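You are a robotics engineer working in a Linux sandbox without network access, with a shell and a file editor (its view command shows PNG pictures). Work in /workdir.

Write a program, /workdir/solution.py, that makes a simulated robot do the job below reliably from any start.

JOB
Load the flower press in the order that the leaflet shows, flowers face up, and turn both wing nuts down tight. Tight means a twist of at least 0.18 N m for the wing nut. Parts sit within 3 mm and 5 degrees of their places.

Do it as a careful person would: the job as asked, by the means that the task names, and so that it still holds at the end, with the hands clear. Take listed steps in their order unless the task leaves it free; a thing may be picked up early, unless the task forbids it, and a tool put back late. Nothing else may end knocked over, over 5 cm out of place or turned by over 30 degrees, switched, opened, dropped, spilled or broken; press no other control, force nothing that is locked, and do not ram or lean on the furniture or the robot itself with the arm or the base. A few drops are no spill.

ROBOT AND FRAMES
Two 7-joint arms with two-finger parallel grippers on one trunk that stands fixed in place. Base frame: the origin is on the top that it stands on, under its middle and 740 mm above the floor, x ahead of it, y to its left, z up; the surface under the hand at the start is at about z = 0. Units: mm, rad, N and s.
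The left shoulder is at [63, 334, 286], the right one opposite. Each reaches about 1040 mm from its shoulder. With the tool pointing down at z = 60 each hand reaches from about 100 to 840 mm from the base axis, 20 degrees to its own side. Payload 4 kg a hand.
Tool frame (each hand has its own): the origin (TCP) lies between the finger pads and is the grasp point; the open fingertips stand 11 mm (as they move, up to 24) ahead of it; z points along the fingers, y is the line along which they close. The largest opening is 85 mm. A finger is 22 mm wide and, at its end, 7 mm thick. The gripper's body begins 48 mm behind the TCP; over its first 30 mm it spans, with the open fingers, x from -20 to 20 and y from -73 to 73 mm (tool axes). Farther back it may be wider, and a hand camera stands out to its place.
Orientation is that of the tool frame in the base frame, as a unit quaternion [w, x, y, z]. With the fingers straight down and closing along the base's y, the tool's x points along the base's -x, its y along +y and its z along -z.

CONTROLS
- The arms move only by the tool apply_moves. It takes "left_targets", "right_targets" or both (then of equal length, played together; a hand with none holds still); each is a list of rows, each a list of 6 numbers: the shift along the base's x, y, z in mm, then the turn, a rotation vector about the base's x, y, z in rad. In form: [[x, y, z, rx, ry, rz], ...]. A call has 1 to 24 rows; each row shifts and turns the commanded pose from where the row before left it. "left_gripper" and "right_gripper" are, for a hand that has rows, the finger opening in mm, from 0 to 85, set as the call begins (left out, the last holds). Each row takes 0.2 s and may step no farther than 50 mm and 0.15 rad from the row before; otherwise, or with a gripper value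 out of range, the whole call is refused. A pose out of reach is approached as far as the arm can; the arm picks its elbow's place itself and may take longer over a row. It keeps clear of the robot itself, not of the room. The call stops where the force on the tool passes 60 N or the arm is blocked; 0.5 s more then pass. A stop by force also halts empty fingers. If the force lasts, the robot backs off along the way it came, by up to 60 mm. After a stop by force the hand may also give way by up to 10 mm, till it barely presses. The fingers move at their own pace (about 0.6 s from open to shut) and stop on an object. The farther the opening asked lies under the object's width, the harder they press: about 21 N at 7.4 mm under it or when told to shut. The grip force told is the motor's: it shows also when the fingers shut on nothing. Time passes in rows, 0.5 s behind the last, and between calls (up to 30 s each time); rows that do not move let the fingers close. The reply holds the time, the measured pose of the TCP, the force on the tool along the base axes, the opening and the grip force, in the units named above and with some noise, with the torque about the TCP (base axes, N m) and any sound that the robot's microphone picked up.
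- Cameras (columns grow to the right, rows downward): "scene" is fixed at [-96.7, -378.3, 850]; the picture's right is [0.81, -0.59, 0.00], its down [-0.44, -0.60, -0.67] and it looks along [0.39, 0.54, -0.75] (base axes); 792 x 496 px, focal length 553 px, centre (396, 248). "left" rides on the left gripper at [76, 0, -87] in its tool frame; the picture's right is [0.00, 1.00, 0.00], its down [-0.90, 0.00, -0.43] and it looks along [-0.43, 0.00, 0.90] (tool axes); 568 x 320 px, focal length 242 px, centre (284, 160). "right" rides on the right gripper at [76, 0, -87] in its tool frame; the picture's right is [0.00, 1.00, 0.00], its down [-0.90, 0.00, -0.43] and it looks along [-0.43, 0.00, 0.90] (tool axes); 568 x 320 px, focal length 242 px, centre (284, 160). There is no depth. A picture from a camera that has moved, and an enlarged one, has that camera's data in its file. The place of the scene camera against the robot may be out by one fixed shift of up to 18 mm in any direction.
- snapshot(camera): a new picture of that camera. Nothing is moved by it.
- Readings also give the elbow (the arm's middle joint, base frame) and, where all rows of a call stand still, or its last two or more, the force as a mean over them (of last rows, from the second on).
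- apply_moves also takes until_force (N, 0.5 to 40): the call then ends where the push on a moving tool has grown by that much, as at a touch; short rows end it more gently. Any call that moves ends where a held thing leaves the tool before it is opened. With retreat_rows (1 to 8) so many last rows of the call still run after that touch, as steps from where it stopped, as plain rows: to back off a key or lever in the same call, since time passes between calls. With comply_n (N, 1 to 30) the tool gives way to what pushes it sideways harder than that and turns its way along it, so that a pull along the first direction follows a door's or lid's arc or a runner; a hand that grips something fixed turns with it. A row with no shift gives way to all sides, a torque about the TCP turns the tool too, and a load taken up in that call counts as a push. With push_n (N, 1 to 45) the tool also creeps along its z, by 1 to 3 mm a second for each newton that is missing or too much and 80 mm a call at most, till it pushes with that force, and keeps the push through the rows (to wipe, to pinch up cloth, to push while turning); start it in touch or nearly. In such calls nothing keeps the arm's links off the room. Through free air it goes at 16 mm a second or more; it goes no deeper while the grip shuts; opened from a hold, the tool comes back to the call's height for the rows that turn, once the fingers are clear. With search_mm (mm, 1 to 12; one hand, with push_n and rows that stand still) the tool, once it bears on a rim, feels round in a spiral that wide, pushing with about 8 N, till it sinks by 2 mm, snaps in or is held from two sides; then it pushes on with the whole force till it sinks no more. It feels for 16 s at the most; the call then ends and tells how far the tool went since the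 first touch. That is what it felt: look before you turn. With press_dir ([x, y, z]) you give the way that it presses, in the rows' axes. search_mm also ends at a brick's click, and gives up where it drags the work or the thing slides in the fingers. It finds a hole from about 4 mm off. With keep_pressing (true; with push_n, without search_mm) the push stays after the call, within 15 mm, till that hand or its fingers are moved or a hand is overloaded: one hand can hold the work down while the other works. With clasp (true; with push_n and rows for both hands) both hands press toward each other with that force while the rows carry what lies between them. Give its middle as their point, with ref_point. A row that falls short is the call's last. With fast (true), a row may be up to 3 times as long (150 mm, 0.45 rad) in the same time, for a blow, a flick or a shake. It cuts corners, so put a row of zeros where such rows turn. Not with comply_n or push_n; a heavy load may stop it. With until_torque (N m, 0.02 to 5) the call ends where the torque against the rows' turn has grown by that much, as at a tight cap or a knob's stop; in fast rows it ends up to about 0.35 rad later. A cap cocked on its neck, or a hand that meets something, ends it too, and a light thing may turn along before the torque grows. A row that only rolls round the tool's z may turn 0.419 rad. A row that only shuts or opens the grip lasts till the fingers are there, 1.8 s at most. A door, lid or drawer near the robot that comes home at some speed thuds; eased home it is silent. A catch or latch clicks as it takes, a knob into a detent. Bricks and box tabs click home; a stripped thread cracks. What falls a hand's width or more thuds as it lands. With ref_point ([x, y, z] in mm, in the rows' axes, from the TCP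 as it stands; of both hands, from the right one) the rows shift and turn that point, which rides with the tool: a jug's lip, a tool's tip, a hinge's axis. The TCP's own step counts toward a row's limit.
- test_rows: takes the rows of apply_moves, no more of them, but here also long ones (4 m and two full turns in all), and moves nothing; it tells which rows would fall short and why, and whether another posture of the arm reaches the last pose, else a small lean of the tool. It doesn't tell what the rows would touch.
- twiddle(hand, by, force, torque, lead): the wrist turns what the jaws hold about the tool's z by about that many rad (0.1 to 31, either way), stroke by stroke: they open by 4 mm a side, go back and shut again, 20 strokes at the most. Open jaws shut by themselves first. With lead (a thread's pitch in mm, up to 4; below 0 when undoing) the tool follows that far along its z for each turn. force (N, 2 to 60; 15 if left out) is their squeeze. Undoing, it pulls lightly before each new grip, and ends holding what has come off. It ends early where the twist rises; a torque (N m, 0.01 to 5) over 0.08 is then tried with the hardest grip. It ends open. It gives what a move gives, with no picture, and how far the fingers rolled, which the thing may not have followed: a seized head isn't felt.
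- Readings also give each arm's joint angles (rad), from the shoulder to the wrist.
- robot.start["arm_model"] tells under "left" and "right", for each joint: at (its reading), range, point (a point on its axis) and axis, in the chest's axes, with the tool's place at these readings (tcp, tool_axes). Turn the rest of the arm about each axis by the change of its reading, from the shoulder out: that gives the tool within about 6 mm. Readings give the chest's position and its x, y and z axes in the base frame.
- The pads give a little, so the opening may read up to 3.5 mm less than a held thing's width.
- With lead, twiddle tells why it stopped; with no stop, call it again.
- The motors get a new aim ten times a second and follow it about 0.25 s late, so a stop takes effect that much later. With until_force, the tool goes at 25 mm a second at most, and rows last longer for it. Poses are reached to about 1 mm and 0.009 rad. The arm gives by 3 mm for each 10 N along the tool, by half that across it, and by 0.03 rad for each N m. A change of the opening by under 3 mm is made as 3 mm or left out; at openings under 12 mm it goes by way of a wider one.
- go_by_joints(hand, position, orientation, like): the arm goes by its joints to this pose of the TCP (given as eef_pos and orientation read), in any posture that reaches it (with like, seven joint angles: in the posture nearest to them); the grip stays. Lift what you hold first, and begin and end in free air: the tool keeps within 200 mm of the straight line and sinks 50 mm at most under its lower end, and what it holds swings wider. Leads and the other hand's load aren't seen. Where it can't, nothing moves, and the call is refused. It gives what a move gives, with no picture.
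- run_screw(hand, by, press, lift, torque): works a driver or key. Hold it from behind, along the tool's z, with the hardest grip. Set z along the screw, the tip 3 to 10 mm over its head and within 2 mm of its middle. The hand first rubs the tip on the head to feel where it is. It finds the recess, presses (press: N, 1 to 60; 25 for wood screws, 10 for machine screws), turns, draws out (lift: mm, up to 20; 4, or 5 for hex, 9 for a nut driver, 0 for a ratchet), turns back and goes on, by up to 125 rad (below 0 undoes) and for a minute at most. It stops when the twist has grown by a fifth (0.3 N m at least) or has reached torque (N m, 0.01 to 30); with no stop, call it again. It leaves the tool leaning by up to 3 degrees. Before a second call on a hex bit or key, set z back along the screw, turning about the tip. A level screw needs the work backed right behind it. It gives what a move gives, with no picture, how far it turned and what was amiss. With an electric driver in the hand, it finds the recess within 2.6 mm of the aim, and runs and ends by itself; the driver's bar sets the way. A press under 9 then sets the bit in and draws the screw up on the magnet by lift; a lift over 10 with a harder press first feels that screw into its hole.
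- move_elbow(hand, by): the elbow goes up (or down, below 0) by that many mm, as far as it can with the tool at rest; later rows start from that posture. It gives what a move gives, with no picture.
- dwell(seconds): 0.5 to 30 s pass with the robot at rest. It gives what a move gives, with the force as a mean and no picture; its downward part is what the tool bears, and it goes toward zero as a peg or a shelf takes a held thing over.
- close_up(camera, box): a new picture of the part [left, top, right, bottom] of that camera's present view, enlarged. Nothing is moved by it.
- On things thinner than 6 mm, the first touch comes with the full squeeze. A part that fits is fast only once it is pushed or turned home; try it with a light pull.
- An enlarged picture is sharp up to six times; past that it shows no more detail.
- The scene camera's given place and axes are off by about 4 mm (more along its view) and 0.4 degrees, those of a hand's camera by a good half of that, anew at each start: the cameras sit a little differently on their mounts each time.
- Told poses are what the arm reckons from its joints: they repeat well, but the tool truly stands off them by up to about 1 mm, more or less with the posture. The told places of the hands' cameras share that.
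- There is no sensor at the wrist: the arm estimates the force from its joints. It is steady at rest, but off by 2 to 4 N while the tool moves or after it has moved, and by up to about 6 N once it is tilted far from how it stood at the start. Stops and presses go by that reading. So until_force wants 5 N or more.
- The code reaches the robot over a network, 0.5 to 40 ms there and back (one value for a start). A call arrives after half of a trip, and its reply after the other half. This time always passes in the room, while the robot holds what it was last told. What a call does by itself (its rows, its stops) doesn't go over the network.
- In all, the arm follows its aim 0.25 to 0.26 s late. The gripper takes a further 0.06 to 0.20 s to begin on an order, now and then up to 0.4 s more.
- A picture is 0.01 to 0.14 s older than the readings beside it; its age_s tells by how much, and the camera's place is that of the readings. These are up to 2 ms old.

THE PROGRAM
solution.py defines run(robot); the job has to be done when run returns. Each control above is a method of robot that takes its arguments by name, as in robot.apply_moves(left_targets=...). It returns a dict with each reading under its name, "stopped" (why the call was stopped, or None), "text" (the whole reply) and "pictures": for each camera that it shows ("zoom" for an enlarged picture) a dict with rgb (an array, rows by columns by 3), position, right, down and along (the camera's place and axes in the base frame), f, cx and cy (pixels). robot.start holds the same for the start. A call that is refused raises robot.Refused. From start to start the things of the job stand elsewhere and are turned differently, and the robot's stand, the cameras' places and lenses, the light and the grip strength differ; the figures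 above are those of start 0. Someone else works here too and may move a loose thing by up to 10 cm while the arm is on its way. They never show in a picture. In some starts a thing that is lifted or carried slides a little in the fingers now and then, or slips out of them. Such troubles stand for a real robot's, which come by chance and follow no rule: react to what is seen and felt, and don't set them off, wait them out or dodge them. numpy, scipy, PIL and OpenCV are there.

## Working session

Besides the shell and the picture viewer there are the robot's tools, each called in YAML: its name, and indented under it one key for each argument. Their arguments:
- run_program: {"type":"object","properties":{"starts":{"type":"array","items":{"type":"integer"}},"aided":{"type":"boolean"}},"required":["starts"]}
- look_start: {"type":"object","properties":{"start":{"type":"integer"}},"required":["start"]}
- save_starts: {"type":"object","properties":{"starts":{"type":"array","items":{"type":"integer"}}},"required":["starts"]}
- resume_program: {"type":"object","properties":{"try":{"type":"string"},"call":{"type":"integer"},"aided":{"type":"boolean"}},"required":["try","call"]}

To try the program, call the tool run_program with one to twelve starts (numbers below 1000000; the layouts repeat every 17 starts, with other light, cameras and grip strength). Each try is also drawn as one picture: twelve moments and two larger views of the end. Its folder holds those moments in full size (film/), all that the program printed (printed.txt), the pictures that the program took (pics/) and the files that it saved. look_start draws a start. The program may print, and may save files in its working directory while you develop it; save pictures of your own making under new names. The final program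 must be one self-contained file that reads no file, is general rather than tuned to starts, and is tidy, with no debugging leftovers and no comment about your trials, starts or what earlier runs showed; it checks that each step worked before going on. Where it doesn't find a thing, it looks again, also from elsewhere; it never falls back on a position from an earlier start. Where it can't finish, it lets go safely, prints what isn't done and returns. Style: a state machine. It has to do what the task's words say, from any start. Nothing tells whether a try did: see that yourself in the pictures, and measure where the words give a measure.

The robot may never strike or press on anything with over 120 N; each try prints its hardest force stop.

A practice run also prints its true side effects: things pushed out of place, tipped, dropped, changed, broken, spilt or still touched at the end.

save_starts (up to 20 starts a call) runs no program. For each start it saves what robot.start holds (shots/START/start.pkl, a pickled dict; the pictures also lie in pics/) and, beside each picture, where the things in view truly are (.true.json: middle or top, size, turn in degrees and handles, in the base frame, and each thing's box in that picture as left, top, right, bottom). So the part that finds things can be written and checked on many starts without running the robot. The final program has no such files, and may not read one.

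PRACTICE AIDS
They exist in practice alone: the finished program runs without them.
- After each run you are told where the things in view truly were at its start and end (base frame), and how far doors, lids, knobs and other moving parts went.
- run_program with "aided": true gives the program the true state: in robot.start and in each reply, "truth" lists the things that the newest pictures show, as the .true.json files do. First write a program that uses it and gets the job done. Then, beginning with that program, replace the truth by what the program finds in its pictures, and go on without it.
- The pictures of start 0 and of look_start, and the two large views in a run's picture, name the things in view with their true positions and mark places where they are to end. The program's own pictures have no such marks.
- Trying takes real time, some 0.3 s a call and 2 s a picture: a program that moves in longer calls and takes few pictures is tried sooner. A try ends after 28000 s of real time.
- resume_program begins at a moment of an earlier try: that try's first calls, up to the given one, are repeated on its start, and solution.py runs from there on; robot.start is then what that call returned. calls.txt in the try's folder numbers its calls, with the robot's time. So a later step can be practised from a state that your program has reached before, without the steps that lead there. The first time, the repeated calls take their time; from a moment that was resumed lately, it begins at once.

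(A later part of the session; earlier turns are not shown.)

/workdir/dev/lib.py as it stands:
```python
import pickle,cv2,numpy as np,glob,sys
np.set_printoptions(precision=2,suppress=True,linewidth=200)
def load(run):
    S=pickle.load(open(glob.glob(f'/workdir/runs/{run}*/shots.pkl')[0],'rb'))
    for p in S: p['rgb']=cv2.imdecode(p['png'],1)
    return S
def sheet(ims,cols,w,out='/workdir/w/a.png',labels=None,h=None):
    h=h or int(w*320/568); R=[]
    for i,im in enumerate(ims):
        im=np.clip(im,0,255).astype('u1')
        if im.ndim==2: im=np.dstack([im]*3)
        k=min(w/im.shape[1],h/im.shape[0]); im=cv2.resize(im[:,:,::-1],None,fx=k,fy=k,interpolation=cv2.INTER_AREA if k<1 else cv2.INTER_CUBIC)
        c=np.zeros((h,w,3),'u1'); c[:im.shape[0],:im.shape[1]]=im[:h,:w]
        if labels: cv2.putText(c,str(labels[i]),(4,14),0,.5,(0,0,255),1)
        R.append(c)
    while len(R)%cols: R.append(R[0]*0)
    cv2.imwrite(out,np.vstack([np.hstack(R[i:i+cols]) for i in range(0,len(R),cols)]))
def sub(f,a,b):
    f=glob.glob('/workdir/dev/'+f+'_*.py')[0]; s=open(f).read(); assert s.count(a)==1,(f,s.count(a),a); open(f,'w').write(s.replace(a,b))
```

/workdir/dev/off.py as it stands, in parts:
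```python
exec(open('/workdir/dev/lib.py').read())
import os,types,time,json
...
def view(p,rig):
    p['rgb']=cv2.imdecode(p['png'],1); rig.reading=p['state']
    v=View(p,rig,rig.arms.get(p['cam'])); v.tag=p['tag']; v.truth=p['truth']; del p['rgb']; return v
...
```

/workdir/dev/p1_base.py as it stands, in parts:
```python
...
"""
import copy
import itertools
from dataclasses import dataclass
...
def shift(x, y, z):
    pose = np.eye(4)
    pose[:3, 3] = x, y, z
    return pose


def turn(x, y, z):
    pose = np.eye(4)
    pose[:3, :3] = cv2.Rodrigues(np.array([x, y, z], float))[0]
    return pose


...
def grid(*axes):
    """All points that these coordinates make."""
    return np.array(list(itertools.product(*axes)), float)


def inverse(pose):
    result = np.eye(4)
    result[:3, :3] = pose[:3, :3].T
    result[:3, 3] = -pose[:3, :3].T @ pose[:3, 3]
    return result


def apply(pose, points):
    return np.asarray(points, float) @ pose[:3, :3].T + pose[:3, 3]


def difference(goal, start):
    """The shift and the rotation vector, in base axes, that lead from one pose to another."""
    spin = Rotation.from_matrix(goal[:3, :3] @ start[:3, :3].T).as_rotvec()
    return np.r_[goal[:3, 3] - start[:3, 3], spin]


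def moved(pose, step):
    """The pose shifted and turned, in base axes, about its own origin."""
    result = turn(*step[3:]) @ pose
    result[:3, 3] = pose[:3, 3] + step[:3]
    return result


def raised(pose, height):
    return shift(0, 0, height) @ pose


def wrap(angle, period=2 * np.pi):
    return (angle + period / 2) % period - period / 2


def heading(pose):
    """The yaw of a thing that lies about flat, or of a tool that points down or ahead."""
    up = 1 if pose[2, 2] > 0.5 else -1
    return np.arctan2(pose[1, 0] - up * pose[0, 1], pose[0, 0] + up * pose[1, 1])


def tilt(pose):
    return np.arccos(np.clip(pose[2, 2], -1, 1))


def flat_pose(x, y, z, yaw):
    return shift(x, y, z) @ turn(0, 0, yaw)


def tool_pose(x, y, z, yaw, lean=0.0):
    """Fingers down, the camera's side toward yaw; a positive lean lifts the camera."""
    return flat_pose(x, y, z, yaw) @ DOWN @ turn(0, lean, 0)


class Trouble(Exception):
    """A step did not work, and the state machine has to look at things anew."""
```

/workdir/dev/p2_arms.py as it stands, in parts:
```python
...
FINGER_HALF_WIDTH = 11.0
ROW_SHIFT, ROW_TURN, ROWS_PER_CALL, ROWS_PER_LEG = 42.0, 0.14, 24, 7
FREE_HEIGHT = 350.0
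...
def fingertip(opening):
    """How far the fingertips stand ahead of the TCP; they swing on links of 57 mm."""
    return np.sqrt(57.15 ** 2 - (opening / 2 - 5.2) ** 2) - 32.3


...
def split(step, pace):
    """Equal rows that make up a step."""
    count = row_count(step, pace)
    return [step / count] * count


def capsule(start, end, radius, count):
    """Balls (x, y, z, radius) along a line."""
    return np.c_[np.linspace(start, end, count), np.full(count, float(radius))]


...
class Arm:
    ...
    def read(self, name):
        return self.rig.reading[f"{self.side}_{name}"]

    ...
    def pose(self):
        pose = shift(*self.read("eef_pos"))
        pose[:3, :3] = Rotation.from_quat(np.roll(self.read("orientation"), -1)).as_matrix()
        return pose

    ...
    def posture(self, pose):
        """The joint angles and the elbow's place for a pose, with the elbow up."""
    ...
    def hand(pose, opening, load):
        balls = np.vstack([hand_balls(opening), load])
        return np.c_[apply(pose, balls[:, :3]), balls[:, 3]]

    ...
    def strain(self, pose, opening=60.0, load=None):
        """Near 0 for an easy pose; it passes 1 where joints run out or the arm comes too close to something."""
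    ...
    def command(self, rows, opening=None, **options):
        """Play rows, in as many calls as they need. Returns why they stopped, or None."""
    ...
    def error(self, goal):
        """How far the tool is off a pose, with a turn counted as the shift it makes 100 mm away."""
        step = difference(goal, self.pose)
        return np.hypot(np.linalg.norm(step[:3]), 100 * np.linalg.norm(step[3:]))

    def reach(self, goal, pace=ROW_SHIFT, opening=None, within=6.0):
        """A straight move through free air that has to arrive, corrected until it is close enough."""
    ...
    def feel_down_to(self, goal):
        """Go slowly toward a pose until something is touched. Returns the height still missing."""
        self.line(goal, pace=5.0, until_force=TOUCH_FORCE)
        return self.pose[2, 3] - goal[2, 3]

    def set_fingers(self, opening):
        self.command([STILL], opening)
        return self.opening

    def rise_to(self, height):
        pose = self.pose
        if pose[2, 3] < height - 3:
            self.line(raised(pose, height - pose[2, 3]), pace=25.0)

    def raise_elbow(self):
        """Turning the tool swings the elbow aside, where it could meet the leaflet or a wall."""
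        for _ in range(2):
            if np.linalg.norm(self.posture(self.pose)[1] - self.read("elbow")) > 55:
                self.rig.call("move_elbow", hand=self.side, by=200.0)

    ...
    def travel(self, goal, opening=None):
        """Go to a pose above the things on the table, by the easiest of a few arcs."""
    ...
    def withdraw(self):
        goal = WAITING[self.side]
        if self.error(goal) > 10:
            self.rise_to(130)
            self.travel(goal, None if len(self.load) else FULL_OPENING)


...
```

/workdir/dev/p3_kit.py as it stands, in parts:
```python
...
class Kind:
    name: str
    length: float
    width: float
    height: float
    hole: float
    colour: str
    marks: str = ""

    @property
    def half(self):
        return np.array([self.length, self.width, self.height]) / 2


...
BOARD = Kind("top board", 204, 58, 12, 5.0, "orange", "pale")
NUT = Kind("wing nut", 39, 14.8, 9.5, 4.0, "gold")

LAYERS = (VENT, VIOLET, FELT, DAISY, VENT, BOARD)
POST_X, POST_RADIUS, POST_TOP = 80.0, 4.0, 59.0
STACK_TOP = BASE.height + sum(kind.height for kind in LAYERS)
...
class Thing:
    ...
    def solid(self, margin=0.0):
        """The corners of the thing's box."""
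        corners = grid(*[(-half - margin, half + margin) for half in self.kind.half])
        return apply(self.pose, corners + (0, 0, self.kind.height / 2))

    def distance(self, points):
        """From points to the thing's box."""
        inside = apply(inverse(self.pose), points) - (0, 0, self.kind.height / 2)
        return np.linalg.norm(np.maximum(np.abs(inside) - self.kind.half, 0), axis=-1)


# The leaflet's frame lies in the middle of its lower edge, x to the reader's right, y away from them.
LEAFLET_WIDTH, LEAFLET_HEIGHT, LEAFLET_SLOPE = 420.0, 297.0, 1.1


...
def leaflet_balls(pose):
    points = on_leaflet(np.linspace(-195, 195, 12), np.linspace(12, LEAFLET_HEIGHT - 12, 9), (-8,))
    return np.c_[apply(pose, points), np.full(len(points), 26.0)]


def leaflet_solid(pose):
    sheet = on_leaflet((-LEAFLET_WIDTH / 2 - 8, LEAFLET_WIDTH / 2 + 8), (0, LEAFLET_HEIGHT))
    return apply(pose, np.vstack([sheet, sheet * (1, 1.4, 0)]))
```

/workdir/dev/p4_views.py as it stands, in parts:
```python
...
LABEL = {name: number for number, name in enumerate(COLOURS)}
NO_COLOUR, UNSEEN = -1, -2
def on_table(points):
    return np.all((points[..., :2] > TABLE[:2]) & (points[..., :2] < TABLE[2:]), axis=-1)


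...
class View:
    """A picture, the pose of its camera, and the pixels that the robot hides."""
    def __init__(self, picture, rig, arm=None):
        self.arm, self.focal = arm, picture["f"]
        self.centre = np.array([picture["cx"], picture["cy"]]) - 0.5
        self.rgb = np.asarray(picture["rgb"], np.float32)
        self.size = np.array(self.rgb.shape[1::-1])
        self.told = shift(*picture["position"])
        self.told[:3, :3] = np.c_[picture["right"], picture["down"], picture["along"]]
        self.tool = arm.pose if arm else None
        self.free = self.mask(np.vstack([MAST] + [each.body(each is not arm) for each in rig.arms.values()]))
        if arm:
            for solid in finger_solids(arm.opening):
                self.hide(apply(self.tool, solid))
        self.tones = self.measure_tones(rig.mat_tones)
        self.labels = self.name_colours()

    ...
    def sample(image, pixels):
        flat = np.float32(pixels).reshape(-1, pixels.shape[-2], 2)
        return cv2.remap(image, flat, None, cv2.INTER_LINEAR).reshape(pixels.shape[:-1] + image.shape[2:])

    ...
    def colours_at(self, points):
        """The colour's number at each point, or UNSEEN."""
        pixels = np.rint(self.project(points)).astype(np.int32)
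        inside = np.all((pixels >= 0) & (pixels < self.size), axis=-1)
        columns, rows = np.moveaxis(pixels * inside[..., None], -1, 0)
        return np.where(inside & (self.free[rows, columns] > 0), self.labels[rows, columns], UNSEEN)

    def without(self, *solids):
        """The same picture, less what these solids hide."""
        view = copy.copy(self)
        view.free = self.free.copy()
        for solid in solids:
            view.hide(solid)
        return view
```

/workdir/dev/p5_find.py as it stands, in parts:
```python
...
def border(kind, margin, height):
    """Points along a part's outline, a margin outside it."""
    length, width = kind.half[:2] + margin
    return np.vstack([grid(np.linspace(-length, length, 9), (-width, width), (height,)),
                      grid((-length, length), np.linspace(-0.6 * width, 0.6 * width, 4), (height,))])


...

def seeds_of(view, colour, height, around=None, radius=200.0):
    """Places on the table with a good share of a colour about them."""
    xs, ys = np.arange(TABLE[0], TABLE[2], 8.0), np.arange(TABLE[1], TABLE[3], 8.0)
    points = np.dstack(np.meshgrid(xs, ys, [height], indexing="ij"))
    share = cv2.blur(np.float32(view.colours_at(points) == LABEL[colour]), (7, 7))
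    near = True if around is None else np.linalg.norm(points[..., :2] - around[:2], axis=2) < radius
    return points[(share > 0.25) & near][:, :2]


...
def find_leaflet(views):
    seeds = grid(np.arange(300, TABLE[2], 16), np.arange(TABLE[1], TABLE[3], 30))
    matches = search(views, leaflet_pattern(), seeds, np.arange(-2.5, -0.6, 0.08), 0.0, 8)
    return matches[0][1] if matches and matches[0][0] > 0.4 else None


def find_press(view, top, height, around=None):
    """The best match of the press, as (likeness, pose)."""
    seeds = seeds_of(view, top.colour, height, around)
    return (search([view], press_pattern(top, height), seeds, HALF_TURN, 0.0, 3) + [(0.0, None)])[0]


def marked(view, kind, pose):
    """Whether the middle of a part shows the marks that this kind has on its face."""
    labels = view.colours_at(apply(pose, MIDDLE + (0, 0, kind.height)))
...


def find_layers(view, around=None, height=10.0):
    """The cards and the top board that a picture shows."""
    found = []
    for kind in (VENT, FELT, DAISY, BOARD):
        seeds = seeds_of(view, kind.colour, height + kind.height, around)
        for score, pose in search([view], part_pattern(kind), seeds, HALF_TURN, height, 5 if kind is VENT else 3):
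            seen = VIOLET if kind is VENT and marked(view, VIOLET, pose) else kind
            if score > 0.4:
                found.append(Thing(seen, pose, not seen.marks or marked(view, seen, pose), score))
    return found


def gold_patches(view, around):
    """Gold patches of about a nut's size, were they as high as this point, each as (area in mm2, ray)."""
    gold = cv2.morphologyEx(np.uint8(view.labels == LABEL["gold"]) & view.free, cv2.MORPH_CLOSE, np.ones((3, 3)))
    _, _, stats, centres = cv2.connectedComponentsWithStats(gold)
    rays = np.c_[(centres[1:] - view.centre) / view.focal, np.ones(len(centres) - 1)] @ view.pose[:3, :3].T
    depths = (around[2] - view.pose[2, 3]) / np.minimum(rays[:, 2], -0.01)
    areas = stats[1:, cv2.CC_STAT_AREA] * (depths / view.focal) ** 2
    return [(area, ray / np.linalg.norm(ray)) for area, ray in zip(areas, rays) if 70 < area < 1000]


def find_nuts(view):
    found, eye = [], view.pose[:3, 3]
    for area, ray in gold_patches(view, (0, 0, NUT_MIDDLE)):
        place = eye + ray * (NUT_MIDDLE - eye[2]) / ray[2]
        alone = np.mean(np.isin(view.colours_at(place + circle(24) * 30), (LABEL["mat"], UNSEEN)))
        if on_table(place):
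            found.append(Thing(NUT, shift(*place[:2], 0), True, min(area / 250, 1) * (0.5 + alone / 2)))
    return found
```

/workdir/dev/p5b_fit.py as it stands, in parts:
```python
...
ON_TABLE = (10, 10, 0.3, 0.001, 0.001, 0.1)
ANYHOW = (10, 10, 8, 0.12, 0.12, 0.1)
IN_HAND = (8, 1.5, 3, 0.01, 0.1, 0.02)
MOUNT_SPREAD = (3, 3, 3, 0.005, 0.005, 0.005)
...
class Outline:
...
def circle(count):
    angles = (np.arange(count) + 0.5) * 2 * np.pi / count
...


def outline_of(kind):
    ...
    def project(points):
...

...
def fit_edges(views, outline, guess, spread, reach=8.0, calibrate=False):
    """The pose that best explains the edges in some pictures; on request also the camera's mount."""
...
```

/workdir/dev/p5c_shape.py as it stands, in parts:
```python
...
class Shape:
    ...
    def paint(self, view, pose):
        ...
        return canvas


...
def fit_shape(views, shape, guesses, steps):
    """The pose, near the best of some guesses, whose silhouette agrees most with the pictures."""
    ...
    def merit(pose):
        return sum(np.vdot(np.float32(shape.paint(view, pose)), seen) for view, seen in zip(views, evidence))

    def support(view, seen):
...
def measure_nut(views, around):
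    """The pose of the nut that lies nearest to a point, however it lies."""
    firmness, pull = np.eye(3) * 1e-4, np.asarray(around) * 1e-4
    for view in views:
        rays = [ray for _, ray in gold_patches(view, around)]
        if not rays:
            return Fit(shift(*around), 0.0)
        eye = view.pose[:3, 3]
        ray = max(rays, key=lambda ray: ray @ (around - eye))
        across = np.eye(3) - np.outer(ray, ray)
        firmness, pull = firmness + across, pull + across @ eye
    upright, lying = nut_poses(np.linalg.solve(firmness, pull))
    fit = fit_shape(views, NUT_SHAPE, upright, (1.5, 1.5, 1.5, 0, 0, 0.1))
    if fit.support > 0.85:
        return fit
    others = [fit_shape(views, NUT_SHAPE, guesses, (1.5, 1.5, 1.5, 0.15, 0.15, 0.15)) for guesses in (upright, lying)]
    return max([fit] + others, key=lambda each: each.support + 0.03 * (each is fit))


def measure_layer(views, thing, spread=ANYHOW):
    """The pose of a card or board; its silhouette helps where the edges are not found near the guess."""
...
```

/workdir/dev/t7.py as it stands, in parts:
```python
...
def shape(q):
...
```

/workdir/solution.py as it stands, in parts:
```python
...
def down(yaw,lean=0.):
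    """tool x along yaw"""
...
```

```bash
cd /workdir && python3 - <<'E'
exec(open('/workdir/dev/lib.py').read())
sub('p5c','''        return sum(np.vdot(np.float32(shape.paint(view, pose)), seen) for view, seen in zip(views, evidence))
''','''        canvases = [shape.paint(view, pose) for view in views]
        return sum(seen[canvas > 0].sum() - seen[canvas < 0].clip(0).sum() for canvas, seen in zip(canvases, evidence))
''')
sub('p5c','''    fit = fit_shape(views, NUT_SHAPE, upright, (1.5, 1.5, 1.5, 0, 0, 0.1))
    if fit.support > 0.85:
        return fit
''','''    fit = fit_shape(views, NUT_SHAPE, upright, (1.5, 1.5, 1.5, 0, 0, 0.1))
''')
sub('p5','''    for area, ray in gold_patches(view, (0, 0, NUT_MIDDLE)):
        place = eye + ray * (NUT_MIDDLE - eye[2]) / ray[2]
        alone = np.mean(np.isin(view.colours_at(place + circle(24) * 30), (LABEL["mat"], UNSEEN)))
        if on_table(place):
            found.append(Thing(NUT, shift(*place[:2], 0), True, min(area / 250, 1) * (0.5 + alone / 2)))
''','''    for ray in gold_patches(view, NUT_MIDDLE):
        place = eye + ray * (NUT_MIDDLE - eye[2]) / ray[2]
        core = place + np.vstack([circle(12) * radius for radius in (4, 6, 8)])
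        depth = -np.median(view.sample(view.tones, view.project(core))[:, 1])
        score = np.mean(view.colours_at(core) == LABEL["gold"]) * np.clip((depth - 0.35) / 0.25, 0, 1)
        if on_table(place) and score > 0.3:
            found.append(Thing(NUT, shift(*place[:2], 0), True, score))
''')
sub('p5','''def gold_patches(view, around):
    """Gold patches of about a nut's size, were they as high as this point, each as (area in mm2, ray)."""''','''def gold_patches(view, height):
    """The rays to gold patches that would have about a nut's size at this height."""''')
sub('p5','(around[2] - view.pose[2, 3])','(height - view.pose[2, 3])')
sub('p5','[(area, ray / np.linalg.norm(ray)) for area','[ray / np.linalg.norm(ray) for area')
sub('p5c','rays = [ray for _, ray in gold_patches(view, around)]','rays = gold_patches(view, around[2])')
E
python3 dev/t8.py | cut -c1-150 | awk 'NR%2==1 || /^0/'
```

```text
014_start9 [['1.00/2', '0.92/6'], ['0.78/0', '0.56/2'], ['0.97/24', '1.00/26']]
014_start4 [['0.31/460', '0.92/6'], ['1.00/0', '0.86/0'], ['1.00/8', '0.92/7']]
015_start0 [['0.61/1', '1.00/1'], ['0.92/0', '0.72/2'], ['0.89/8', '0.94/8']]
   nut [0.51 0.72 0.75] -0.017 tilt 0.00 sup 0.84 0.4s hand [ 0.26 -0.99 28.45] [-0.18 -1.09 28.45] 0.91
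015_start12 [['0.97/5', '1.00/4'], ['0.92/3', '0.97/2'], ['1.00/10', '0.97/10']]
   nut [-0.03  0.15  0.5 ] -0.004 tilt 0.00 sup 0.86 0.5s hand [-0.17  0.31 28.9 ] [-0.55  0.2  28.9 ] 0.92
015_start1000 [['0.81/2', '0.75/2'], ['0.54/3', '0.94/2'], ['0.74/5', '0.86/5']]
   press 0.85 [-0.4  0.6] 0.000 0.87 0.1s
   post [ 0.01  0.89 -0.31] 0.94
   post [0.29 1.14 0.  ] 0.96
   press 0.67 [ 0.77 -0.75] -0.001 0.81 0.1s
   post [ 0.05 -0.25 -0.5 ] 0.94
   post [-0.32 -0.64  0.  ] 0.95
015_start15 [['0.92/3', '0.94/3'], ['0.69/0', '0.89/3'], ['0.94/5', '0.97/5']]
   nut [ 0.03 -0.23  0.8 ] -0.010 tilt 0.00 sup 0.86 0.5s hand [-5.9   2.51 28.9 ] [ 0.6  -0.08 28.9 ] 0.50
   press 0.85 [ 0.24 -0.61] 0.003 0.87 0.1s
   post [-0.24  0.29  0.  ] 0.96
   nut [-0.08 -0.34  1.24] 0.002 tilt 0.00 sup 0.86 0.5s hand [-3.69 -0.43 28.87] [ 0.24  1.18 28.87] 0.50
   press 0.82 [0.79 0.62] -0.001 0.87 0.1s
   post [0.71 0.05 0.  ] 0.94
015_start2 [['1.00/0', '1.00/1'], ['0.97/1', '0.86/0'], ['0.97/8', '0.92/7']]
   nut [0.51 0.41 0.52] -0.010 tilt 0.00 sup 0.86 0.5s hand [ 0.99 -0.19 28.98] [ 0.86  0.47 28.98] 0.95
015_start7 [['0.92/1', '1.00/1'], ['0.72/2', '0.86/1'], ['0.97/4', '1.00/3']]
   nut [0.05 1.63 0.26] 0.002 tilt 0.00 sup 0.87 0.5s hand [-0.37 -0.25 29.05] [ 0.26 -0.85 29.05] 0.94
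015_start16 [['0.75/1', '0.94/1'], ['0.92/1', '0.94/1'], ['0.93/5', '0.97/5']]
   nut [0.1  0.05 0.33] -0.008 tilt 0.00 sup 0.87 0.5s hand [ 0.57  0.46 28.57] [ 1.05 -0.35 28.57] 0.93
015_start5 [['0.83/2', '0.89/4'], ['0.92/5', '0.86/3'], ['0.86/3', '0.97/4']]
   nut [0.35 1.12 1.63] -0.005 tilt 0.00 sup 0.86 0.4s hand [-0.83  0.72 27.07] [-0.49  1.4  27.07] 0.68
```

```bash
cd /workdir && cat > dev/p6_grips.py <<'E'


# ---------------------------------------------------------------------------------------------
# Choosing a hand, a grip and places to look from
# ---------------------------------------------------------------------------------------------

NUT_TIPS, BOARD_TIPS, CARD_TIPS = 4.0, 1.0, -3.5
WINGS_CLEAR = 47.0


@dataclass(frozen=True)
class Grip:
    arm: Arm
    along: float
    yaw: float
    lean: float
    opening: float

    def hold(self, thing):
        """The tool's pose in the thing's frame, with the fingertips kept off the table."""
        kind = thing.kind
        lowest = {NUT: NUT_TIPS, BOARD: BOARD_TIPS}.get(kind, CARD_TIPS)
        hold = (tool_pose(self.along, 0, lowest + FINGER_HALF_WIDTH * np.sin(self.lean), self.yaw, self.lean)
                @ shift(0, 0, -fingertip(kind.width)))
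        table = min(thing.solid()[:, 2].min(), 1.0)
        tips = apply(thing.pose @ hold, finger_outline(kind.width))
        return raised(hold, max(0.0, table + 0.8 - tips[:, 2].min()))

    def pose(self, thing, above=0.0):
        return thing.pose @ raised(self.hold(thing), above)


def finger_outline(opening):
    """Points round both fingers, the tips' first."""
    return np.array([(x, side * (opening / 2 + y), fingertip(opening) - height)
                     for height, thickness in ((0, 7), (8, 9), (16, 13), (30, 19), (45, 25)) for side in (-1, 1)
                     for y in (0, thickness) for x in (-FINGER_HALF_WIDTH, 0, FINGER_HALF_WIDTH)])


def load_balls(kind, hold):
    """Balls that cover a held thing, in the tool frame."""
    end = kind.length / 2 - kind.width / 3
    balls = capsule((-end, 0, 0), (end, 0, 0), kind.width / 2, 6)
    return np.c_[apply(inverse(hold), balls[:, :3]), balls[:, 3]]


def easiest(arm, places, hold, kind):
    """Of the poses that a held thing may be given, the one that the arm reaches best, as (strain, pose)."""
    load = load_balls(kind, hold)
    return min(((arm.strain(place @ hold, kind.width + 14, load), place) for place in places), key=first)


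def easiest_stroke(arm, post):
    """The yaw at which a clockwise half turn on a post is best begun, as (strain, yaw)."""
    yaws = np.arange(24) * np.pi / 12
    poses = [tool_pose(post[0], post[1], post[2] + 18, yaw) for yaw in yaws]
    strains = np.array([arm.strain(pose, WINGS_CLEAR) for pose in poses])
    last_joint = np.array([arm.posture(pose)[0][6] for pose in poses])
    strains += 10 * (np.abs(last_joint - np.roll(last_joint, 1)) > np.pi)
    strokes = np.array([np.roll(strains, back) for back in range(-1, 13)])
    return min(zip(strokes.max(axis=0) + 0.2 * strokes.mean(axis=0), yaws))


def clutter(views, points):
    """The share of some points under which even the clearest picture shows more than the bare mat."""
    labels = [view.colours_at(points) for view in views]
    return min([np.mean(seen > LABEL["mat"]) for seen in labels if np.all(seen != UNSEEN)], default=0.0)


def choose_grip(arms, thing, obstacles, goal_strain, views=(), failed=()):
    """The grip that is easiest at the thing and at its goal and leaves the fingers room, as (cost, grip)."""
    kind, best = thing.kind, (np.inf, None)
    if kind is NUT:
        choices = itertools.product(arms, (0,), (-NUT_FLAT, np.pi - NUT_FLAT), (0,), (40, 32, 26))
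    else:
        choices = itertools.product(arms, (0, -12, 12, -24, 24), (0, np.pi), (0, 0.2, 0.35, 0.5, 0.65),
                                    (kind.width + 14, kind.width + 9, kind.width + 5))
    for grip in itertools.starmap(Grip, choices):
        cost = 0.8 * grip.lean + abs(grip.along) / 50 + max(0, kind.width + 14 - grip.opening) / 25
        cost += np.linalg.norm(thing.place - grip.arm.shoulder) / 1500
        cost += sum(0.4 * (other.along == grip.along) + 0.2 * (other.opening == grip.opening)
                    for other in failed if other.arm is grip.arm)
        if cost >= best[0]:
            continue
        pose = grip.pose(thing)
        fingers = apply(pose, finger_outline(grip.opening))
        room = min([other.distance(fingers).min() for other in obstacles], default=np.inf)
        cost += max(0.0, 4 - room) ** 2 / 8 + 2 * clutter(views, fingers[:12]) + grip.arm.strain(pose, grip.opening)
        if cost < best[0]:
            cost += 0.3 * grip.arm.strain(raised(pose, 120), grip.opening) + goal_strain(grip.arm, grip.hold(thing))
        if cost < best[0]:
            best = cost, grip
    return best


def viewpoints(arm, pose, ahead, aside):
    """Two easy poses a good way apart, if possible one to each side of this one; the nearer comes first."""
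    axes, pairs = turn(0, 0, heading(pose)), []
    for shares, up in itertools.product(((-1, 1), (0.5, 1.7), (-0.5, -1.7)), (0, 50)):
        poses = [shift(*apply(axes, (ahead, share * aside, up))) @ pose for share in shares]
        pairs.append((sum(arm.strain(each, arm.opening) for each in poses) + 0.4 * abs(sum(shares)) + up / 100, poses))
    return sorted(min(pairs, key=first)[1], key=arm.error)


def hover_pose(arm, point):
    """An easy pose of the tool at a point, not far from its present yaw."""
    poses = [tool_pose(*point, yaw, lean) for yaw in np.arange(12) * np.pi / 6 for lean in (0.0, 0.3)]
    return min(poses, key=lambda pose: arm.strain(pose) + 0.1 * np.linalg.norm(difference(pose, arm.pose)[3:]))
E
cat > dev/p7_bench.py <<'E'


# ---------------------------------------------------------------------------------------------
# What is known about the table
# ---------------------------------------------------------------------------------------------

class Bench:
    """The press, what it holds so far, and the loose things as they were last seen."""

    def __init__(self, rig):
        self.rig = rig
        self.leaflet = None
        self.press = None
        self.layers = 0
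        self.nuts = {}
        self.loose = []
        self.spare_vent = np.zeros(3)

    @property
    def top(self):
        return LAYERS[self.layers - 1] if self.layers else BASE

    @property
    def height(self):
        return BASE.height + sum(kind.height for kind in LAYERS[:self.layers])

    @property
    def wanted(self):
        return (LAYERS + (NUT,))[self.layers]

    @property
    def seat(self):
        """Where the next layer belongs."""
        return raised(self.press, self.height)

    def post(self, end):
        """The middle of a post's top."""
        return apply(self.press, (end * POST_X, 0, POST_TOP))

    def block(self, length, width, height, x=0.0):
        return Thing(Kind("block", length, width, height), self.press @ shift(x, 0, 0))

    def stack(self):
        """A solid that covers the layers on the base."""
        return self.block(VENT.length, VENT.width, self.height - BASE.height).solid(1.5) + (0, 0, BASE.height)

    def obstacles(self, thing):
        """What the fingers must not meet when they take this thing."""
        others = [other for other in self.loose if other.likeness > 0.6 and not same(other, thing)]
        knobs = [Thing(KNOB, other.pose) for other in others if other.kind is BOARD]
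        posts = [self.block(40, 40, 72, end * POST_X) if end in self.nuts else self.block(8, 8, POST_TOP, end * POST_X)
                 for end in ENDS]
        return others + knobs + posts + [Thing(BASE, self.press), self.block(BASE.length, BOARD.width, self.height)]

    def candidates(self):
        """The loose things that may be the next part. A violet blotter on its face looks like a vent card."""
        things = [thing for thing in self.loose if thing.kind is self.wanted]
        plain = [thing for thing in self.loose if thing.kind is VENT and thing.likeness > 0.6]
        if self.wanted is VIOLET and len(plain) > 1 and not any(thing.likeness > 0.6 for thing in things):
            plain.sort(key=lambda thing: np.linalg.norm(thing.place - self.spare_vent))
            things += [Thing(VIOLET, thing.pose, False, thing.likeness if rank else 0.4)
                       for rank, thing in enumerate(plain)]
        return things

    def note_leaflet(self, views):
        pose = find_leaflet(views)
        if pose is not None:
            self.leaflet, self.rig.furniture = pose, leaflet_balls(pose)

    def clean(self, view):
        """A picture less the leaflet, whose drawings look like the parts."""
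        return view if self.leaflet is None else view.without(leaflet_solid(self.leaflet))

    def set_press(self, pose):
        self.press = pose if self.press is None else aligned(pose, self.press)

    def note_press(self, views, least=0.6):
        """Find the press in some pictures. Tells whether they show it."""
        matches = [(find_press(self.clean(view), self.top, self.height), view) for view in views]
        (score, pose), _ = max(matches, key=lambda match: match[0][0] * match[1].trust)
        if score > least:
            self.set_press(pose)
        return score > least

    def is_loose(self, thing):
        """False for what is not needed any more, and for what is only a sight of the press."""
        if thing.kind not in LAYERS[self.layers:] + (NUT,):
            return False
        in_press = self.press is not None and np.linalg.norm(thing.place[:2] - self.press[:2, 3]) < 40
        return thing.kind is self.wanted or not in_press

    def note(self, views):
        """Bring the press and the loose things up to date with some pictures."""
        self.note_press(views, 0.75)
        posts = [self.block(44, 44, 80, end * POST_X).solid() for end in self.nuts]
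        views = [self.clean(view).without(*posts) for view in views]
        things = [thing for thing in self.loose if not any(view.covers(thing) for view in views)]
        for view in views:
            for thing in find_layers(view) + find_nuts(view):
                thing.likeness *= view.trust
                things.append(thing)
        self.loose = []
        for thing in sorted(filter(self.is_loose, things), key=lambda thing: -thing.likeness):
            if not any(same(thing, other) for other in self.loose):
                self.loose.append(thing)
        kinds = [thing.kind for thing in self.loose]
        if VIOLET in kinds and VENT in kinds:
            self.spare_vent = self.loose[kinds.index(VENT)].place

    def forget(self, thing):
        self.loose = [other for other in self.loose if not same(other, thing)]

    def seated(self, thing):
        """Whether a layer lies flat on the stack, on both posts and face up."""
        miss = difference(aligned(thing.pose, self.press), self.seat)
        return thing.face_up and np.all(np.abs(miss) < (4, 4, 4, 0.07, 0.07, 0.05))

    def left_to_do(self):
        steps = [f"the {kind.name} is not in the press" for kind in LAYERS[self.layers:]]
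        return steps + ["a wing nut is not tight"] * (len(ENDS) - sum(self.nuts.values()))
E
cat > dev/p8_job.py <<'E'


# ---------------------------------------------------------------------------------------------
# The job
# ---------------------------------------------------------------------------------------------

CARRY_HEIGHT = 88.0
LOOKOUTS = [(x, y, 230.0) for y in (-300, -40, 220, 460) for x in (200, 420)]
MOST_VISITS, MOST_STROKES = 12, 24

# A nut is turned under a push that holds the press on the mat up to about twice the twist asked for.
START_PUSH, HOLDING_PUSH = 12.0, 26.0
FREE_STEP, FIRM_STEP = 0.35, 0.07
SOME_TWIST, AMPLE_TWIST = 0.16, 0.55
PRESS_FOLLOWS = 0.06


class Job:
    """The state machine: each state is a method that does one step, checks it and returns the next state."""

    def __init__(self, robot):
        self.rig = Rig(robot)
        self.bench = Bench(self.rig)
        self.arm = self.rig.arms["left"]
        self.thing = None
        self.grip = None
        self.hold = None
        self.views = []
        self.failed = []
        self.end = None
        self.stroke_yaw = None
        self.strokes = 0
        self.lookouts = itertools.cycle(LOOKOUTS)

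    def run(self):
        state, visits = self.begin, collections.Counter()
        while state:
            step = self.bench.layers, tuple(self.bench.nuts.items()), self.strokes, state.__name__
            visits[step] += 1
            if visits[step] > MOST_VISITS * (2 if state in (self.choose, self.look_around) else 1):
                print(f"Giving up: '{state.__name__}' keeps failing.")
                break
            log('STATE', state.__name__)  #DBG
            try:
                state = state()
            except (Trouble, self.rig.robot.Refused) as trouble:
                print(f"Setback: {trouble}")
                state = self.recover
        self.leave()

    # Helpers

    def use(self, arm):
        """Make an arm the working one, with the other out of its way."""
        self.arm = arm
        arm.other.withdraw()
        return arm

    def look(self, thing=None):
        """A picture by the working hand; an enlarged one, if it is of a nut."""
        if thing is not None and thing.kind is NUT:
            return look_closely(self.arm, apply(thing.pose, (0, 0, NUT_MIDDLE)), 64)
        return look(self.rig, self.arm)

    def carried(self):
        """The held thing, where it is now."""
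        return Thing(self.thing.kind, self.arm.pose @ inverse(self.hold))

    def set_hold(self, hold):
        self.hold = hold
        self.arm.load = np.zeros((0, 4)) if hold is None else load_balls(self.thing.kind, hold)

    def check_hold(self, view):
        """Measure anew how the held thing lies in the fingers. Returns how far it has slid."""
        held = self.carried()
        if self.arm.opening < held.kind.width - 5:
            raise Trouble(f"the {held.kind.name} has left the fingers")
        if held.kind is NUT:
            fit = fit_shape([view], NUT_SHAPE, [held.pose], (1, 0, 0, 0, 0, 0.03))
        else:
            fit = measure_layer([view], held, IN_HAND)
        slide = np.abs(Thing(held.kind, fit.pose).solid() - held.solid()).max()
        log('hold', fit.support, fit.doubt, slide, difference(inverse(held.pose) @ fit.pose, np.eye(4)))  #DBG
        if not fit.sound:
            raise Trouble(f"the {held.kind.name} does not lie well in the fingers")
        self.set_hold(inverse(fit.pose) @ self.arm.pose)
        return slide

    def let_go(self):
        kind = self.thing.kind
        self.arm.set_fingers(WINGS_CLEAR if kind is NUT else kind.width + 12)
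        self.set_hold(None)

    def plan_grip(self, thing, arms, views=()):
        bench = self.bench
        if thing.kind is NUT:
            strains = {arm: self.plan_stroke(arm)[0] for arm in arms}

        def goal_strain(arm, hold):
            if thing.kind is NUT:
                return strains[arm]
            return easiest(arm, either_way(bench.seat), hold, thing.kind)[0]

        failed = [grip for place, grip in self.failed if np.linalg.norm(place - thing.place) < 30]
        cost, grip = choose_grip(arms, thing, bench.obstacles(thing), goal_strain, views, failed)
        return cost + 3 * (1 - thing.likeness) + len(failed), grip, thing

    def plan_stroke(self, arm, ends=None):
        """The post on which this arm turns a nut best, as (strain, yaw, end)."""
        ends = ends or [end for end in ENDS if end not in self.bench.nuts]
        return min((*easiest_stroke(arm, self.bench.post(end)), end) for end in ends)

    def measure(self, views):
        """Measure the chosen thing where it lies."""
        thing = self.thing
        if thing.kind is NUT:
            fit = measure_nut(views, apply(thing.pose, (0, 0, NUT_MIDDLE)))
        else:
            fit = measure_layer(views, thing)
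        log('measure', thing.kind.name, fit.support, fit.doubt, fit.pose[:3, 3], np.degrees([heading(fit.pose), tilt(fit.pose)]), 'moved', fit.pose[:3, 3] - thing.place)  #DBG
        if not fit.sound:
            raise Trouble(f"the {thing.kind.name} is not where it seemed to be")
        thing.pose = fit.pose

    def measure_loaded_press(self, view):
        fit = fit_shape([view], PRESS_SHAPE, [self.bench.press], (2, 2, 0, 0, 0, 0.02))
        log('loaded press', fit.support, fit.pose[:3, 3], np.degrees(heading(fit.pose)))  #DBG
        if not fit.sound:
            raise Trouble("the press is not where it was")
        self.bench.set_press(fit.pose)

    def press_has_moved(self, view):
        before = self.bench.press
        return self.bench.note_press([view]) and np.linalg.norm(self.bench.press[:2, 3] - before[:2, 3]) > 20

    # States: getting to know the table

    def begin(self):
        pictures = self.rig.robot.start["pictures"]
        self.bench.note_leaflet([View(pictures[name], self.rig, self.rig.arms.get(name)) for name in pictures])
        for arm in self.rig.arms.values():
            arm.rise_to(FREE_HEIGHT + 30)
        return self.survey

    def survey(self):
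        for arm in (self.arm, self.arm.other):
            arm.withdraw()
        views = [look(self.rig, arm) for arm in (*self.rig.arms.values(), None)]
        self.bench.note_leaflet(views)
        self.bench.note(views)
        log('survey', self.bench.press is not None and self.bench.press[:3, 3], *[(t.kind.name[:4], t.place[:2].round().tolist(), round(float(t.likeness), 2), t.face_up) for t in self.bench.loose])  #DBG
        return self.choose

    def look_around(self):
        """Something is missing: look from the next of several places over the table."""
        point = next(self.lookouts)
        arm = self.use(min(self.rig.arms.values(), key=lambda arm: arm.strain(hover_pose(arm, point))))
        arm.travel(hover_pose(arm, point), FULL_OPENING)
        self.bench.note([self.look(), look(self.rig)])
        return self.choose

    def calibrate(self):
        """Find how a hand's camera sits on its mount, from views all round the empty base."""
        bench = self.bench
        arm = self.use(next(arm for arm in (self.arm, self.arm.other) if not arm.calibrated))
        poses = [tool_pose(*bench.press[:2, 3], 165, heading(bench.press) + eighth * np.pi / 4) for eighth in range(8)]
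        poses = sorted(poses, key=arm.strain)[:max(3, sum(arm.strain(pose) < 0.6 for pose in poses))]
        if arm.strain(poses[-1]) < 1.5:
            poses.sort(key=lambda pose: arm.posture(pose)[0][6] * -np.sign(arm.read("joint angles")[6]))
            views = []
            for index in np.unique(np.linspace(0, len(poses) - 1, 4).round().astype(int)):
                arm.travel(poses[index], FULL_OPENING)
                views.append(self.look())
            bench.note_press(views[-1:])
            fit = fit_edges(views, outline_of(BASE), bench.press, ON_TABLE, calibrate=True)
            log('calibrate', arm.side, len(views), fit.support, fit.doubt, fit.pose[:3, 3], difference(fit.mount, CAMERA_MOUNT) * [1, 1, 1, 1e3, 1e3, 1e3])  #DBG
            if not fit.sound:
                raise Trouble("the pictures of the base do not agree")
            arm.mount = fit.mount
            bench.set_press(fit.pose)
        arm.calibrated = True
        return self.choose

    def choose(self):
        """Decide what comes next, and with which hand."""
        bench, arms = self.bench, self.rig.arms.values()
        if not bench.left_to_do():
            return None
        if bench.press is None:
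            return self.look_around
        if not all(arm.calibrated for arm in arms):
            return self.calibrate
        if not all(bench.nuts.values()):
            return self.return_to_nut
        if not bench.candidates():
            return self.look_around
        cost, self.grip, self.thing = min((self.plan_grip(thing, arms) for thing in bench.candidates()), key=first)
        log('choose', self.thing.kind.name, self.thing.place, self.thing.face_up, cost, self.grip.arm.side, self.grip.along, self.grip.yaw, self.grip.lean, self.grip.opening)  #DBG
        return self.examine

    # States: taking a part

    def examine(self):
        """Look at the chosen thing from near by, since it may have been moved."""
        arm, bench = self.use(self.grip.arm), self.bench
        pose = self.grip.pose(self.thing)
        arm.travel(raised(pose, 150), self.grip.opening)
        bench.forget(self.thing)
        bench.note([self.look()])
        there = [thing for thing in bench.candidates() if same(thing, self.thing)]
        if not there:
            return self.choose if bench.candidates() else self.survey
        self.thing = there[0]
        self.failed.append((self.thing.place, self.grip))
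        self.views = []
        for viewpoint in viewpoints(arm, raised(self.grip.pose(self.thing), 100), 0, 45):
            arm.travel(viewpoint)
            self.views.append(self.look(self.thing))
        self.measure(self.views)
        self.failed.pop()
        if self.thing.kind is not NUT and bench.seated(self.thing):
            return self.count_layer
        return self.pick

    def pick(self):
        arm, thing = self.arm, self.thing
        cost, grip, _ = self.plan_grip(thing, [arm], self.views)
        log('pick', cost, grip.along, grip.yaw, grip.lean, grip.opening)  #DBG
        self.failed.append((thing.place, grip))
        arm.travel(raised(grip.pose(thing), 100), grip.opening)
        arm.reach(grip.pose(thing, 42))
        self.measure(self.views + [self.look(thing)])
        arm.reach(grip.pose(thing, 22), within=1.0)
        missing = arm.feel_down_to(grip.pose(thing))
        log('down', missing, arm.error(grip.pose(thing)))  #DBG
        if missing > (2.0 if thing.kind is NUT else 4.5):
            raise Trouble(f"a finger meets something beside the {thing.kind.name}")
        if not -3.5 < arm.set_fingers(0) - thing.kind.width < 1.5:
            raise Trouble(f"the fingers did not close on the {thing.kind.name} as they should")
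        self.set_hold(inverse(thing.pose) @ arm.pose)
        self.bench.forget(thing)
        arm.reach(raised(arm.pose, CARRY_HEIGHT - thing.solid()[:, 2].min()), pace=20.0)
        self.check_hold(self.look(self.carried()))
        self.failed.pop()
        return self.bring_nut if thing.kind is NUT else self.bring_layer

    def put_back(self):
        """Lay the held thing down where it was taken from."""
        arm = self.arm
        arm.rise_to(CARRY_HEIGHT + 25)
        _, place = easiest(arm, either_way(self.thing.pose), self.hold, self.thing.kind)
        arm.travel(raised(place, CARRY_HEIGHT) @ self.hold)
        arm.feel_down_to(place @ self.hold)
        self.let_go()
        return self.survey

    def recover(self):
        """After a setback, empty the hand gently and take a new look at everything."""
        arm = self.arm
        if self.hold is not None and arm.opening > self.thing.kind.width - 5:
            return self.put_back
        self.set_hold(None)
        if arm.read("grip_force") > 5:
            arm.set_fingers(min(max(arm.opening + 12, WINGS_CLEAR), FULL_OPENING))
        return self.survey

    # States: a layer

    def bring_layer(self):
        """Carry the layer to the press, and measure both in the same pictures."""
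        arm, bench, views = self.arm, self.bench, []
        above = raised(bench.press, CARRY_HEIGHT + 8)
        _, above = easiest(arm, either_way(above), self.hold, self.thing.kind)
        for viewpoint in viewpoints(arm, above @ self.hold, 20, 55):
            arm.travel(viewpoint)
            view = self.look()
            self.check_hold(view)
            views.append(view.without(self.carried().solid(1.5)))
            if self.press_has_moved(views[-1]):
                return self.bring_layer
        if bench.layers:
            views = [view.without(bench.stack()) for view in views]
        fit = fit_edges(views, outline_of(BASE), bench.press, NEAR_TABLE)
        log('press', fit.support, fit.doubt, fit.pose[:3, 3], np.degrees(heading(fit.pose)))  #DBG
        if not fit.sound:
            raise Trouble("the press is not where it was")
        bench.set_press(fit.pose)
        return self.thread_layer

    def thread_layer(self):
        """Lower the layer over both posts, and let go only once it is down."""
        arm, bench = self.arm, self.bench
        press = aligned(bench.press, self.carried().pose)
        arm.reach(raised(press, CARRY_HEIGHT) @ self.hold)
        arm.reach(raised(press, POST_TOP + 9) @ self.hold, pace=10.0)
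        self.check_hold(self.look())
        arm.reach(raised(press, POST_TOP + 5) @ self.hold, within=0.5)
        log('over', difference(inverse(press) @ self.carried().pose, np.eye(4)) * [1, 1, 1, 80, 80, 80])  #DBG
        missing = arm.feel_down_to(raised(press, POST_TOP - 9) @ self.hold)
        log('in', missing, difference(inverse(press) @ self.carried().pose, np.eye(4)) * [1, 1, 1, 80, 80, 80], arm.read('wrist_force'))  #DBG
        if max(missing, self.check_hold(self.look())) > 4:
            print(f"Setback: the {self.thing.kind.name} rests on a post")
            arm.reach(raised(arm.pose, 45), pace=15.0)
            return self.bring_layer
        tips = apply(self.hold, finger_outline(self.thing.kind.width))[:, 2].min()
        missing = arm.feel_down_to(raised(press, bench.height + max(-tips, 0) + 0.5) @ self.hold)
        log('seat', missing, tips, arm.read('wrist_force'))  #DBG
        if missing > 6:
            raise Trouble(f"the {self.thing.kind.name} does not go down the posts")
        self.let_go()
        return self.inspect_layer

    def inspect_layer(self):
        arm, kind = self.arm, self.thing.kind
        arm.reach(raised(arm.pose, 110), pace=25.0)
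        view = self.look()
        fit = fit_edges([view], outline_of(kind), self.bench.seat, ANYHOW, 3.0)
        layer = Thing(kind, fit.pose, not kind.marks or marked(view, kind, fit.pose))
        log('inspect', fit.support, layer.face_up, difference(fit.pose, self.bench.seat))  #DBG
        if fit.support < 0.5 or not self.bench.seated(layer):
            raise Trouble(f"the {kind.name} does not lie in its place")
        return self.count_layer

    def count_layer(self):
        print(f"The {self.thing.kind.name} is in the press.")
        self.bench.forget(self.thing)
        self.bench.layers += 1
        self.failed.clear()
        return self.choose

    # States: a wing nut

    def bring_nut(self):
        """Carry the nut to a free post, measure the post's top, and set the nut on it."""
        arm, bench = self.arm, self.bench
        _, self.stroke_yaw, self.end = self.plan_stroke(arm)
        log('stroke plan', _, self.stroke_yaw, self.end)  #DBG
        axes = turn(0, 0, self.stroke_yaw - heading(self.hold))
        arm.travel(shift(*bench.post(self.end) + (0, 0, 60)) @ axes @ self.hold)
        view = self.look().without(self.carried().solid(5))
        if self.press_has_moved(view):
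            return self.bring_nut
        self.measure_loaded_press(view)
        post, views = bench.post(self.end), []
        for viewpoint in viewpoints(arm, shift(*post + (0, 0, 25)) @ axes @ self.hold, -25, 28):
            arm.reach(viewpoint)
            views.append(look_closely(arm, post, 40).without(self.carried().solid(4)))
        fit = fit_shape(views, POST_SHAPE, [shift(*post + step) for step in grid((-3, 0, 3), (-3, 0, 3), (0,))],
                        (1, 1, 1, 0, 0, 0))
        log('post', fit.support, fit.pose[:3, 3], fit.pose[:3, 3] - post)  #DBG
        if fit.support < 0.75:
            raise Trouble("the post is not where it was")
        post = fit.pose[:3, 3]
        self.check_hold(self.look(self.carried()))
        arm.reach(shift(*post + (0, 0, 12)) @ axes @ self.hold)
        arm.reach(shift(*post + (0, 0, 4)) @ axes @ self.hold, within=0.5)
        arm.feel_down_to(shift(*post[:2], post[2] - POST_TOP + THREAD_START) @ axes @ self.hold)
        log('nut down', self.carried().place - post, arm.read('wrist_force'))  #DBG
        if post[2] - self.carried().place[2] < 2.0:
            arm.command([STILL], push_n=START_PUSH, search_mm=3.0)
            log('searched', self.carried().place - post, self.rig.reading['text'][-300:])  #DBG
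        if not 2.0 < post[2] - self.carried().place[2] < 8.0:
            raise Trouble("the wing nut does not go onto its post")
        self.thing = self.carried()
        self.set_hold(None)
        bench.forget(self.thing)
        bench.nuts[self.end], self.strokes = False, 0
        return self.turn_nut

    def return_to_nut(self):
        """After a setback, find the nut that is on its post but not tight."""
        bench = self.bench
        plans = [(self.plan_stroke(arm, [self.end]), arm) for arm in self.rig.arms.values()]
        (_, self.stroke_yaw, _), arm = min(plans, key=first)
        self.use(arm).travel(tool_pose(*bench.post(self.end) + (0, 0, 100), self.stroke_yaw - np.pi), WINGS_CLEAR)
        view = self.look()
        if self.press_has_moved(view):
            return self.return_to_nut
        self.measure_loaded_press(view)
        self.thing = Thing(NUT, shift(*bench.post(self.end)[:2], self.thing.place[2]))
        arm.reach(tool_pose(*bench.post(self.end) + (0, 0, 55), self.stroke_yaw - np.pi))
        return self.regrip_nut

    def regrip_nut(self):
        """Roll back with open fingers; the nut, seen from both sides, is then taken by its hub."""
        arm, nut = self.arm, self.thing
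        views = [self.look(nut)]
        for _ in range(2):
            arm.roll(np.pi / 2)
            arm.raise_elbow()
        views.append(self.look(nut))
        guesses = [nut.pose @ turn(0, 0, yaw) for yaw in HALF_TURN]
        fit = fit_shape(views, NUT_SHAPE, guesses, (1, 1, 1, 0, 0, 0.06))
        log('regrip', self.strokes, fit.support, fit.pose[:3, 3], difference(fit.pose, nut.pose)[[0, 1, 2, 5]])  #DBG
        if fit.support < 0.65:
            raise Trouble("the wing nut is not where it was")
        nut.pose = fit.pose
        yaw = self.stroke_yaw + wrap(heading(nut.pose) - NUT_FLAT - self.stroke_yaw + 1.2, np.pi) - 1.2
        pose = tool_pose(*nut.place + (0, 0, NUT_TIPS + fingertip(NUT.width)), yaw)
        arm.reach(raised(pose, max(arm.pose[2, 3] - pose[2, 3], 0)), opening=WINGS_CLEAR)
        arm.reach(pose, pace=8.0, within=0.6)
        if not -3.5 < arm.set_fingers(0) - NUT.width < 1.5:
            raise Trouble("the fingers did not close on the wing nut's hub")
        return self.turn_nut

    def turn_nut(self):
        """One clockwise stroke. The nut is tight once the arm feels a twist and the press turns along."""
        arm, bench, nut = self.arm, self.bench, self.thing
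        if self.strokes >= MOST_STROKES:
            print("Giving up: a wing nut turns without getting tight.")
            return None
        hold = inverse(nut.pose) @ arm.pose
        push = HOLDING_PUSH if self.strokes else START_PUSH
        self.measure_loaded_press(self.look())
        resting_yaw, twist, tight = heading(bench.press), 0.0, False
        remaining = np.pi + wrap(heading(arm.pose) - self.stroke_yaw)
        twists = []  #DBG
        while remaining > 0.03 and not tight:
            step = min(remaining, FIRM_STEP if twist > SOME_TWIST else FREE_STEP)
            arm.roll(-step, push_n=push, keep_pressing=True)
            remaining -= step
            twist = arm.read("moment")[2]
            twists.append(twist)  #DBG
            if twist > SOME_TWIST or remaining <= 0.03:
                self.measure_loaded_press(self.look())
                tight = twist > AMPLE_TWIST or wrap(resting_yaw - heading(bench.press)) > PRESS_FOLLOWS
        log('stroke', self.strokes, np.array(twists), 'turned', wrap(resting_yaw - heading(bench.press)), 'F', arm.read('wrist_force'), arm.opening, arm.pose[:3, 3])  #DBG
        nut.pose = flat_pose(*(arm.pose @ inverse(hold))[:3, 3], heading(arm.pose) + NUT_FLAT)
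        pose = arm.pose
        arm.set_fingers(WINGS_CLEAR)
        arm.reach(raised(pose, 1.0), within=1.5)
        self.strokes += 1
        return self.inspect_nut if tight else self.regrip_nut

    def inspect_nut(self):
        """A nut counts as tight only if it has come down on the top board."""
        arm, nut, views = self.arm, self.thing, []
        arm.reach(raised(arm.pose, 45), pace=15.0)
        for viewpoint in viewpoints(arm, arm.pose, 0, 35):
            arm.reach(viewpoint)
            views.append(self.look(nut))
        fit = fit_shape(views, NUT_SHAPE, [nut.pose], (1, 1, 1, 0, 0, 0.06))
        log('inspect nut', fit.support, fit.pose[:3, 3])  #DBG
        if fit.support < 0.65 or fit.pose[2, 3] > STACK_TOP + 3:
            raise Trouble("the wing nut has not come down on the top board")
        print("A wing nut is tight.")
        self.bench.nuts[self.end] = True
        self.failed.clear()
        return self.choose

    # The end

    def leave(self):
        """Set down what is held, take the hands away, and tell what is not done."""
        for arm in (self.arm, self.arm.other):
            with contextlib.suppress(Trouble, self.rig.robot.Refused):
                if len(arm.load):
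                    arm.feel_down_to(raised(arm.pose, -self.carried().solid()[:, 2].min()))
                    self.let_go()
                elif arm.read("grip_force") > 5:
                    arm.set_fingers(WINGS_CLEAR)
                arm.withdraw()
        left = self.bench.left_to_do()
        print("Not done: " + "; ".join(left) + "." if left else "The press is loaded and both wing nuts are tight.")


def run(robot):
    Job(robot).run()
E
cat > dev/wrap.py <<'E'


import builtins, pickle, time, traceback
np.set_printoptions(precision=2, suppress=True, linewidth=250)
LOG = []; REC = []; NOW = {'clock': 0, 'n': 0, 't0': time.time()}
def log(*a):
    a = ['%.2f' % x if isinstance(x, (float, np.floating)) else str(x) for x in a]
    LOG.append('%4d %4.0f ' % (NOW['n'], NOW['clock']) + ' '.join(a))
def print(*a):
    log('PRINT', *a)
    if not str(a[0]).startswith(('The ', 'A wing')) or 'loaded' in a[0]: builtins.print('%.0f' % NOW['clock'], str(a[0])[:110])
def slim(r):
    r = dict(r); r['pictures'] = {k: dict(p, rgb=cv2.imencode('.png', np.asarray(p['rgb']))[1]) for k, p in r.get('pictures', {}).items()}
    return r
class Spy:
    def __init__(s, robot): s.robot = robot; s.start = robot.start; s.Refused = robot.Refused; REC.append(('start', {}, slim(robot.start)))
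    def __getattr__(s, name):
        def call(**k):
            NOW['n'] += 1
            try: r = getattr(s.robot, name)(**k)
            except s.Refused as e: REC.append((name, k, str(e))); log('REFUSED', name, e); raise
            REC.append((name, k, slim(r))); NOW['clock'] = r.get('clock', NOW['clock'])
            if r.get('stopped'): log('STOP', name, r['stopped'][:150])
            for l in r['text'].split('\n'):
                if 'sound' in l or 'microphone' in l or 'heard' in l: log('SOUND', l[:150])
            return r
        return call
_run = run
def run(robot):
    try: _run(Spy(robot))
    except Exception: t = traceback.format_exc(); log(t); builtins.print(t[-700:])
    log('wall %.0f' % (time.time() - NOW['t0']))
    open('log.txt', 'w').write('\n'.join(LOG) + '\n'); pickle.dump(REC, open('rec.pkl', 'wb'))
E
cat > dev/build.sh <<'E'
# build.sh [final | extra dev file]
cd /workdir
if [ "$1" = final ]; then cat dev/p[1-8]*_*.py | grep -v '#DBG$' | sed 's/^\( *\)cost, /\1_, /' > solution.py
else cat dev/p[1-8]*_*.py $1 dev/wrap.py > solution.py; fi
python3 -m py_compile solution.py && wc -l solution.py
E
python3 - <<'E'
exec(open('/workdir/dev/lib.py').read())
sub('p1','import copy\n','import collections\nimport contextlib\nimport copy\n')
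sub('p1','''class Trouble(''','''def either_way(pose):
    """A part looks and fits the same after half a turn."""
    return [pose, pose @ turn(0, 0, np.pi)]


def aligned(pose, other):
    return max(either_way(pose), key=lambda way: way[:3, 0] @ other[:3, 0])


def first(items):
    return items[0]


class Trouble(''')
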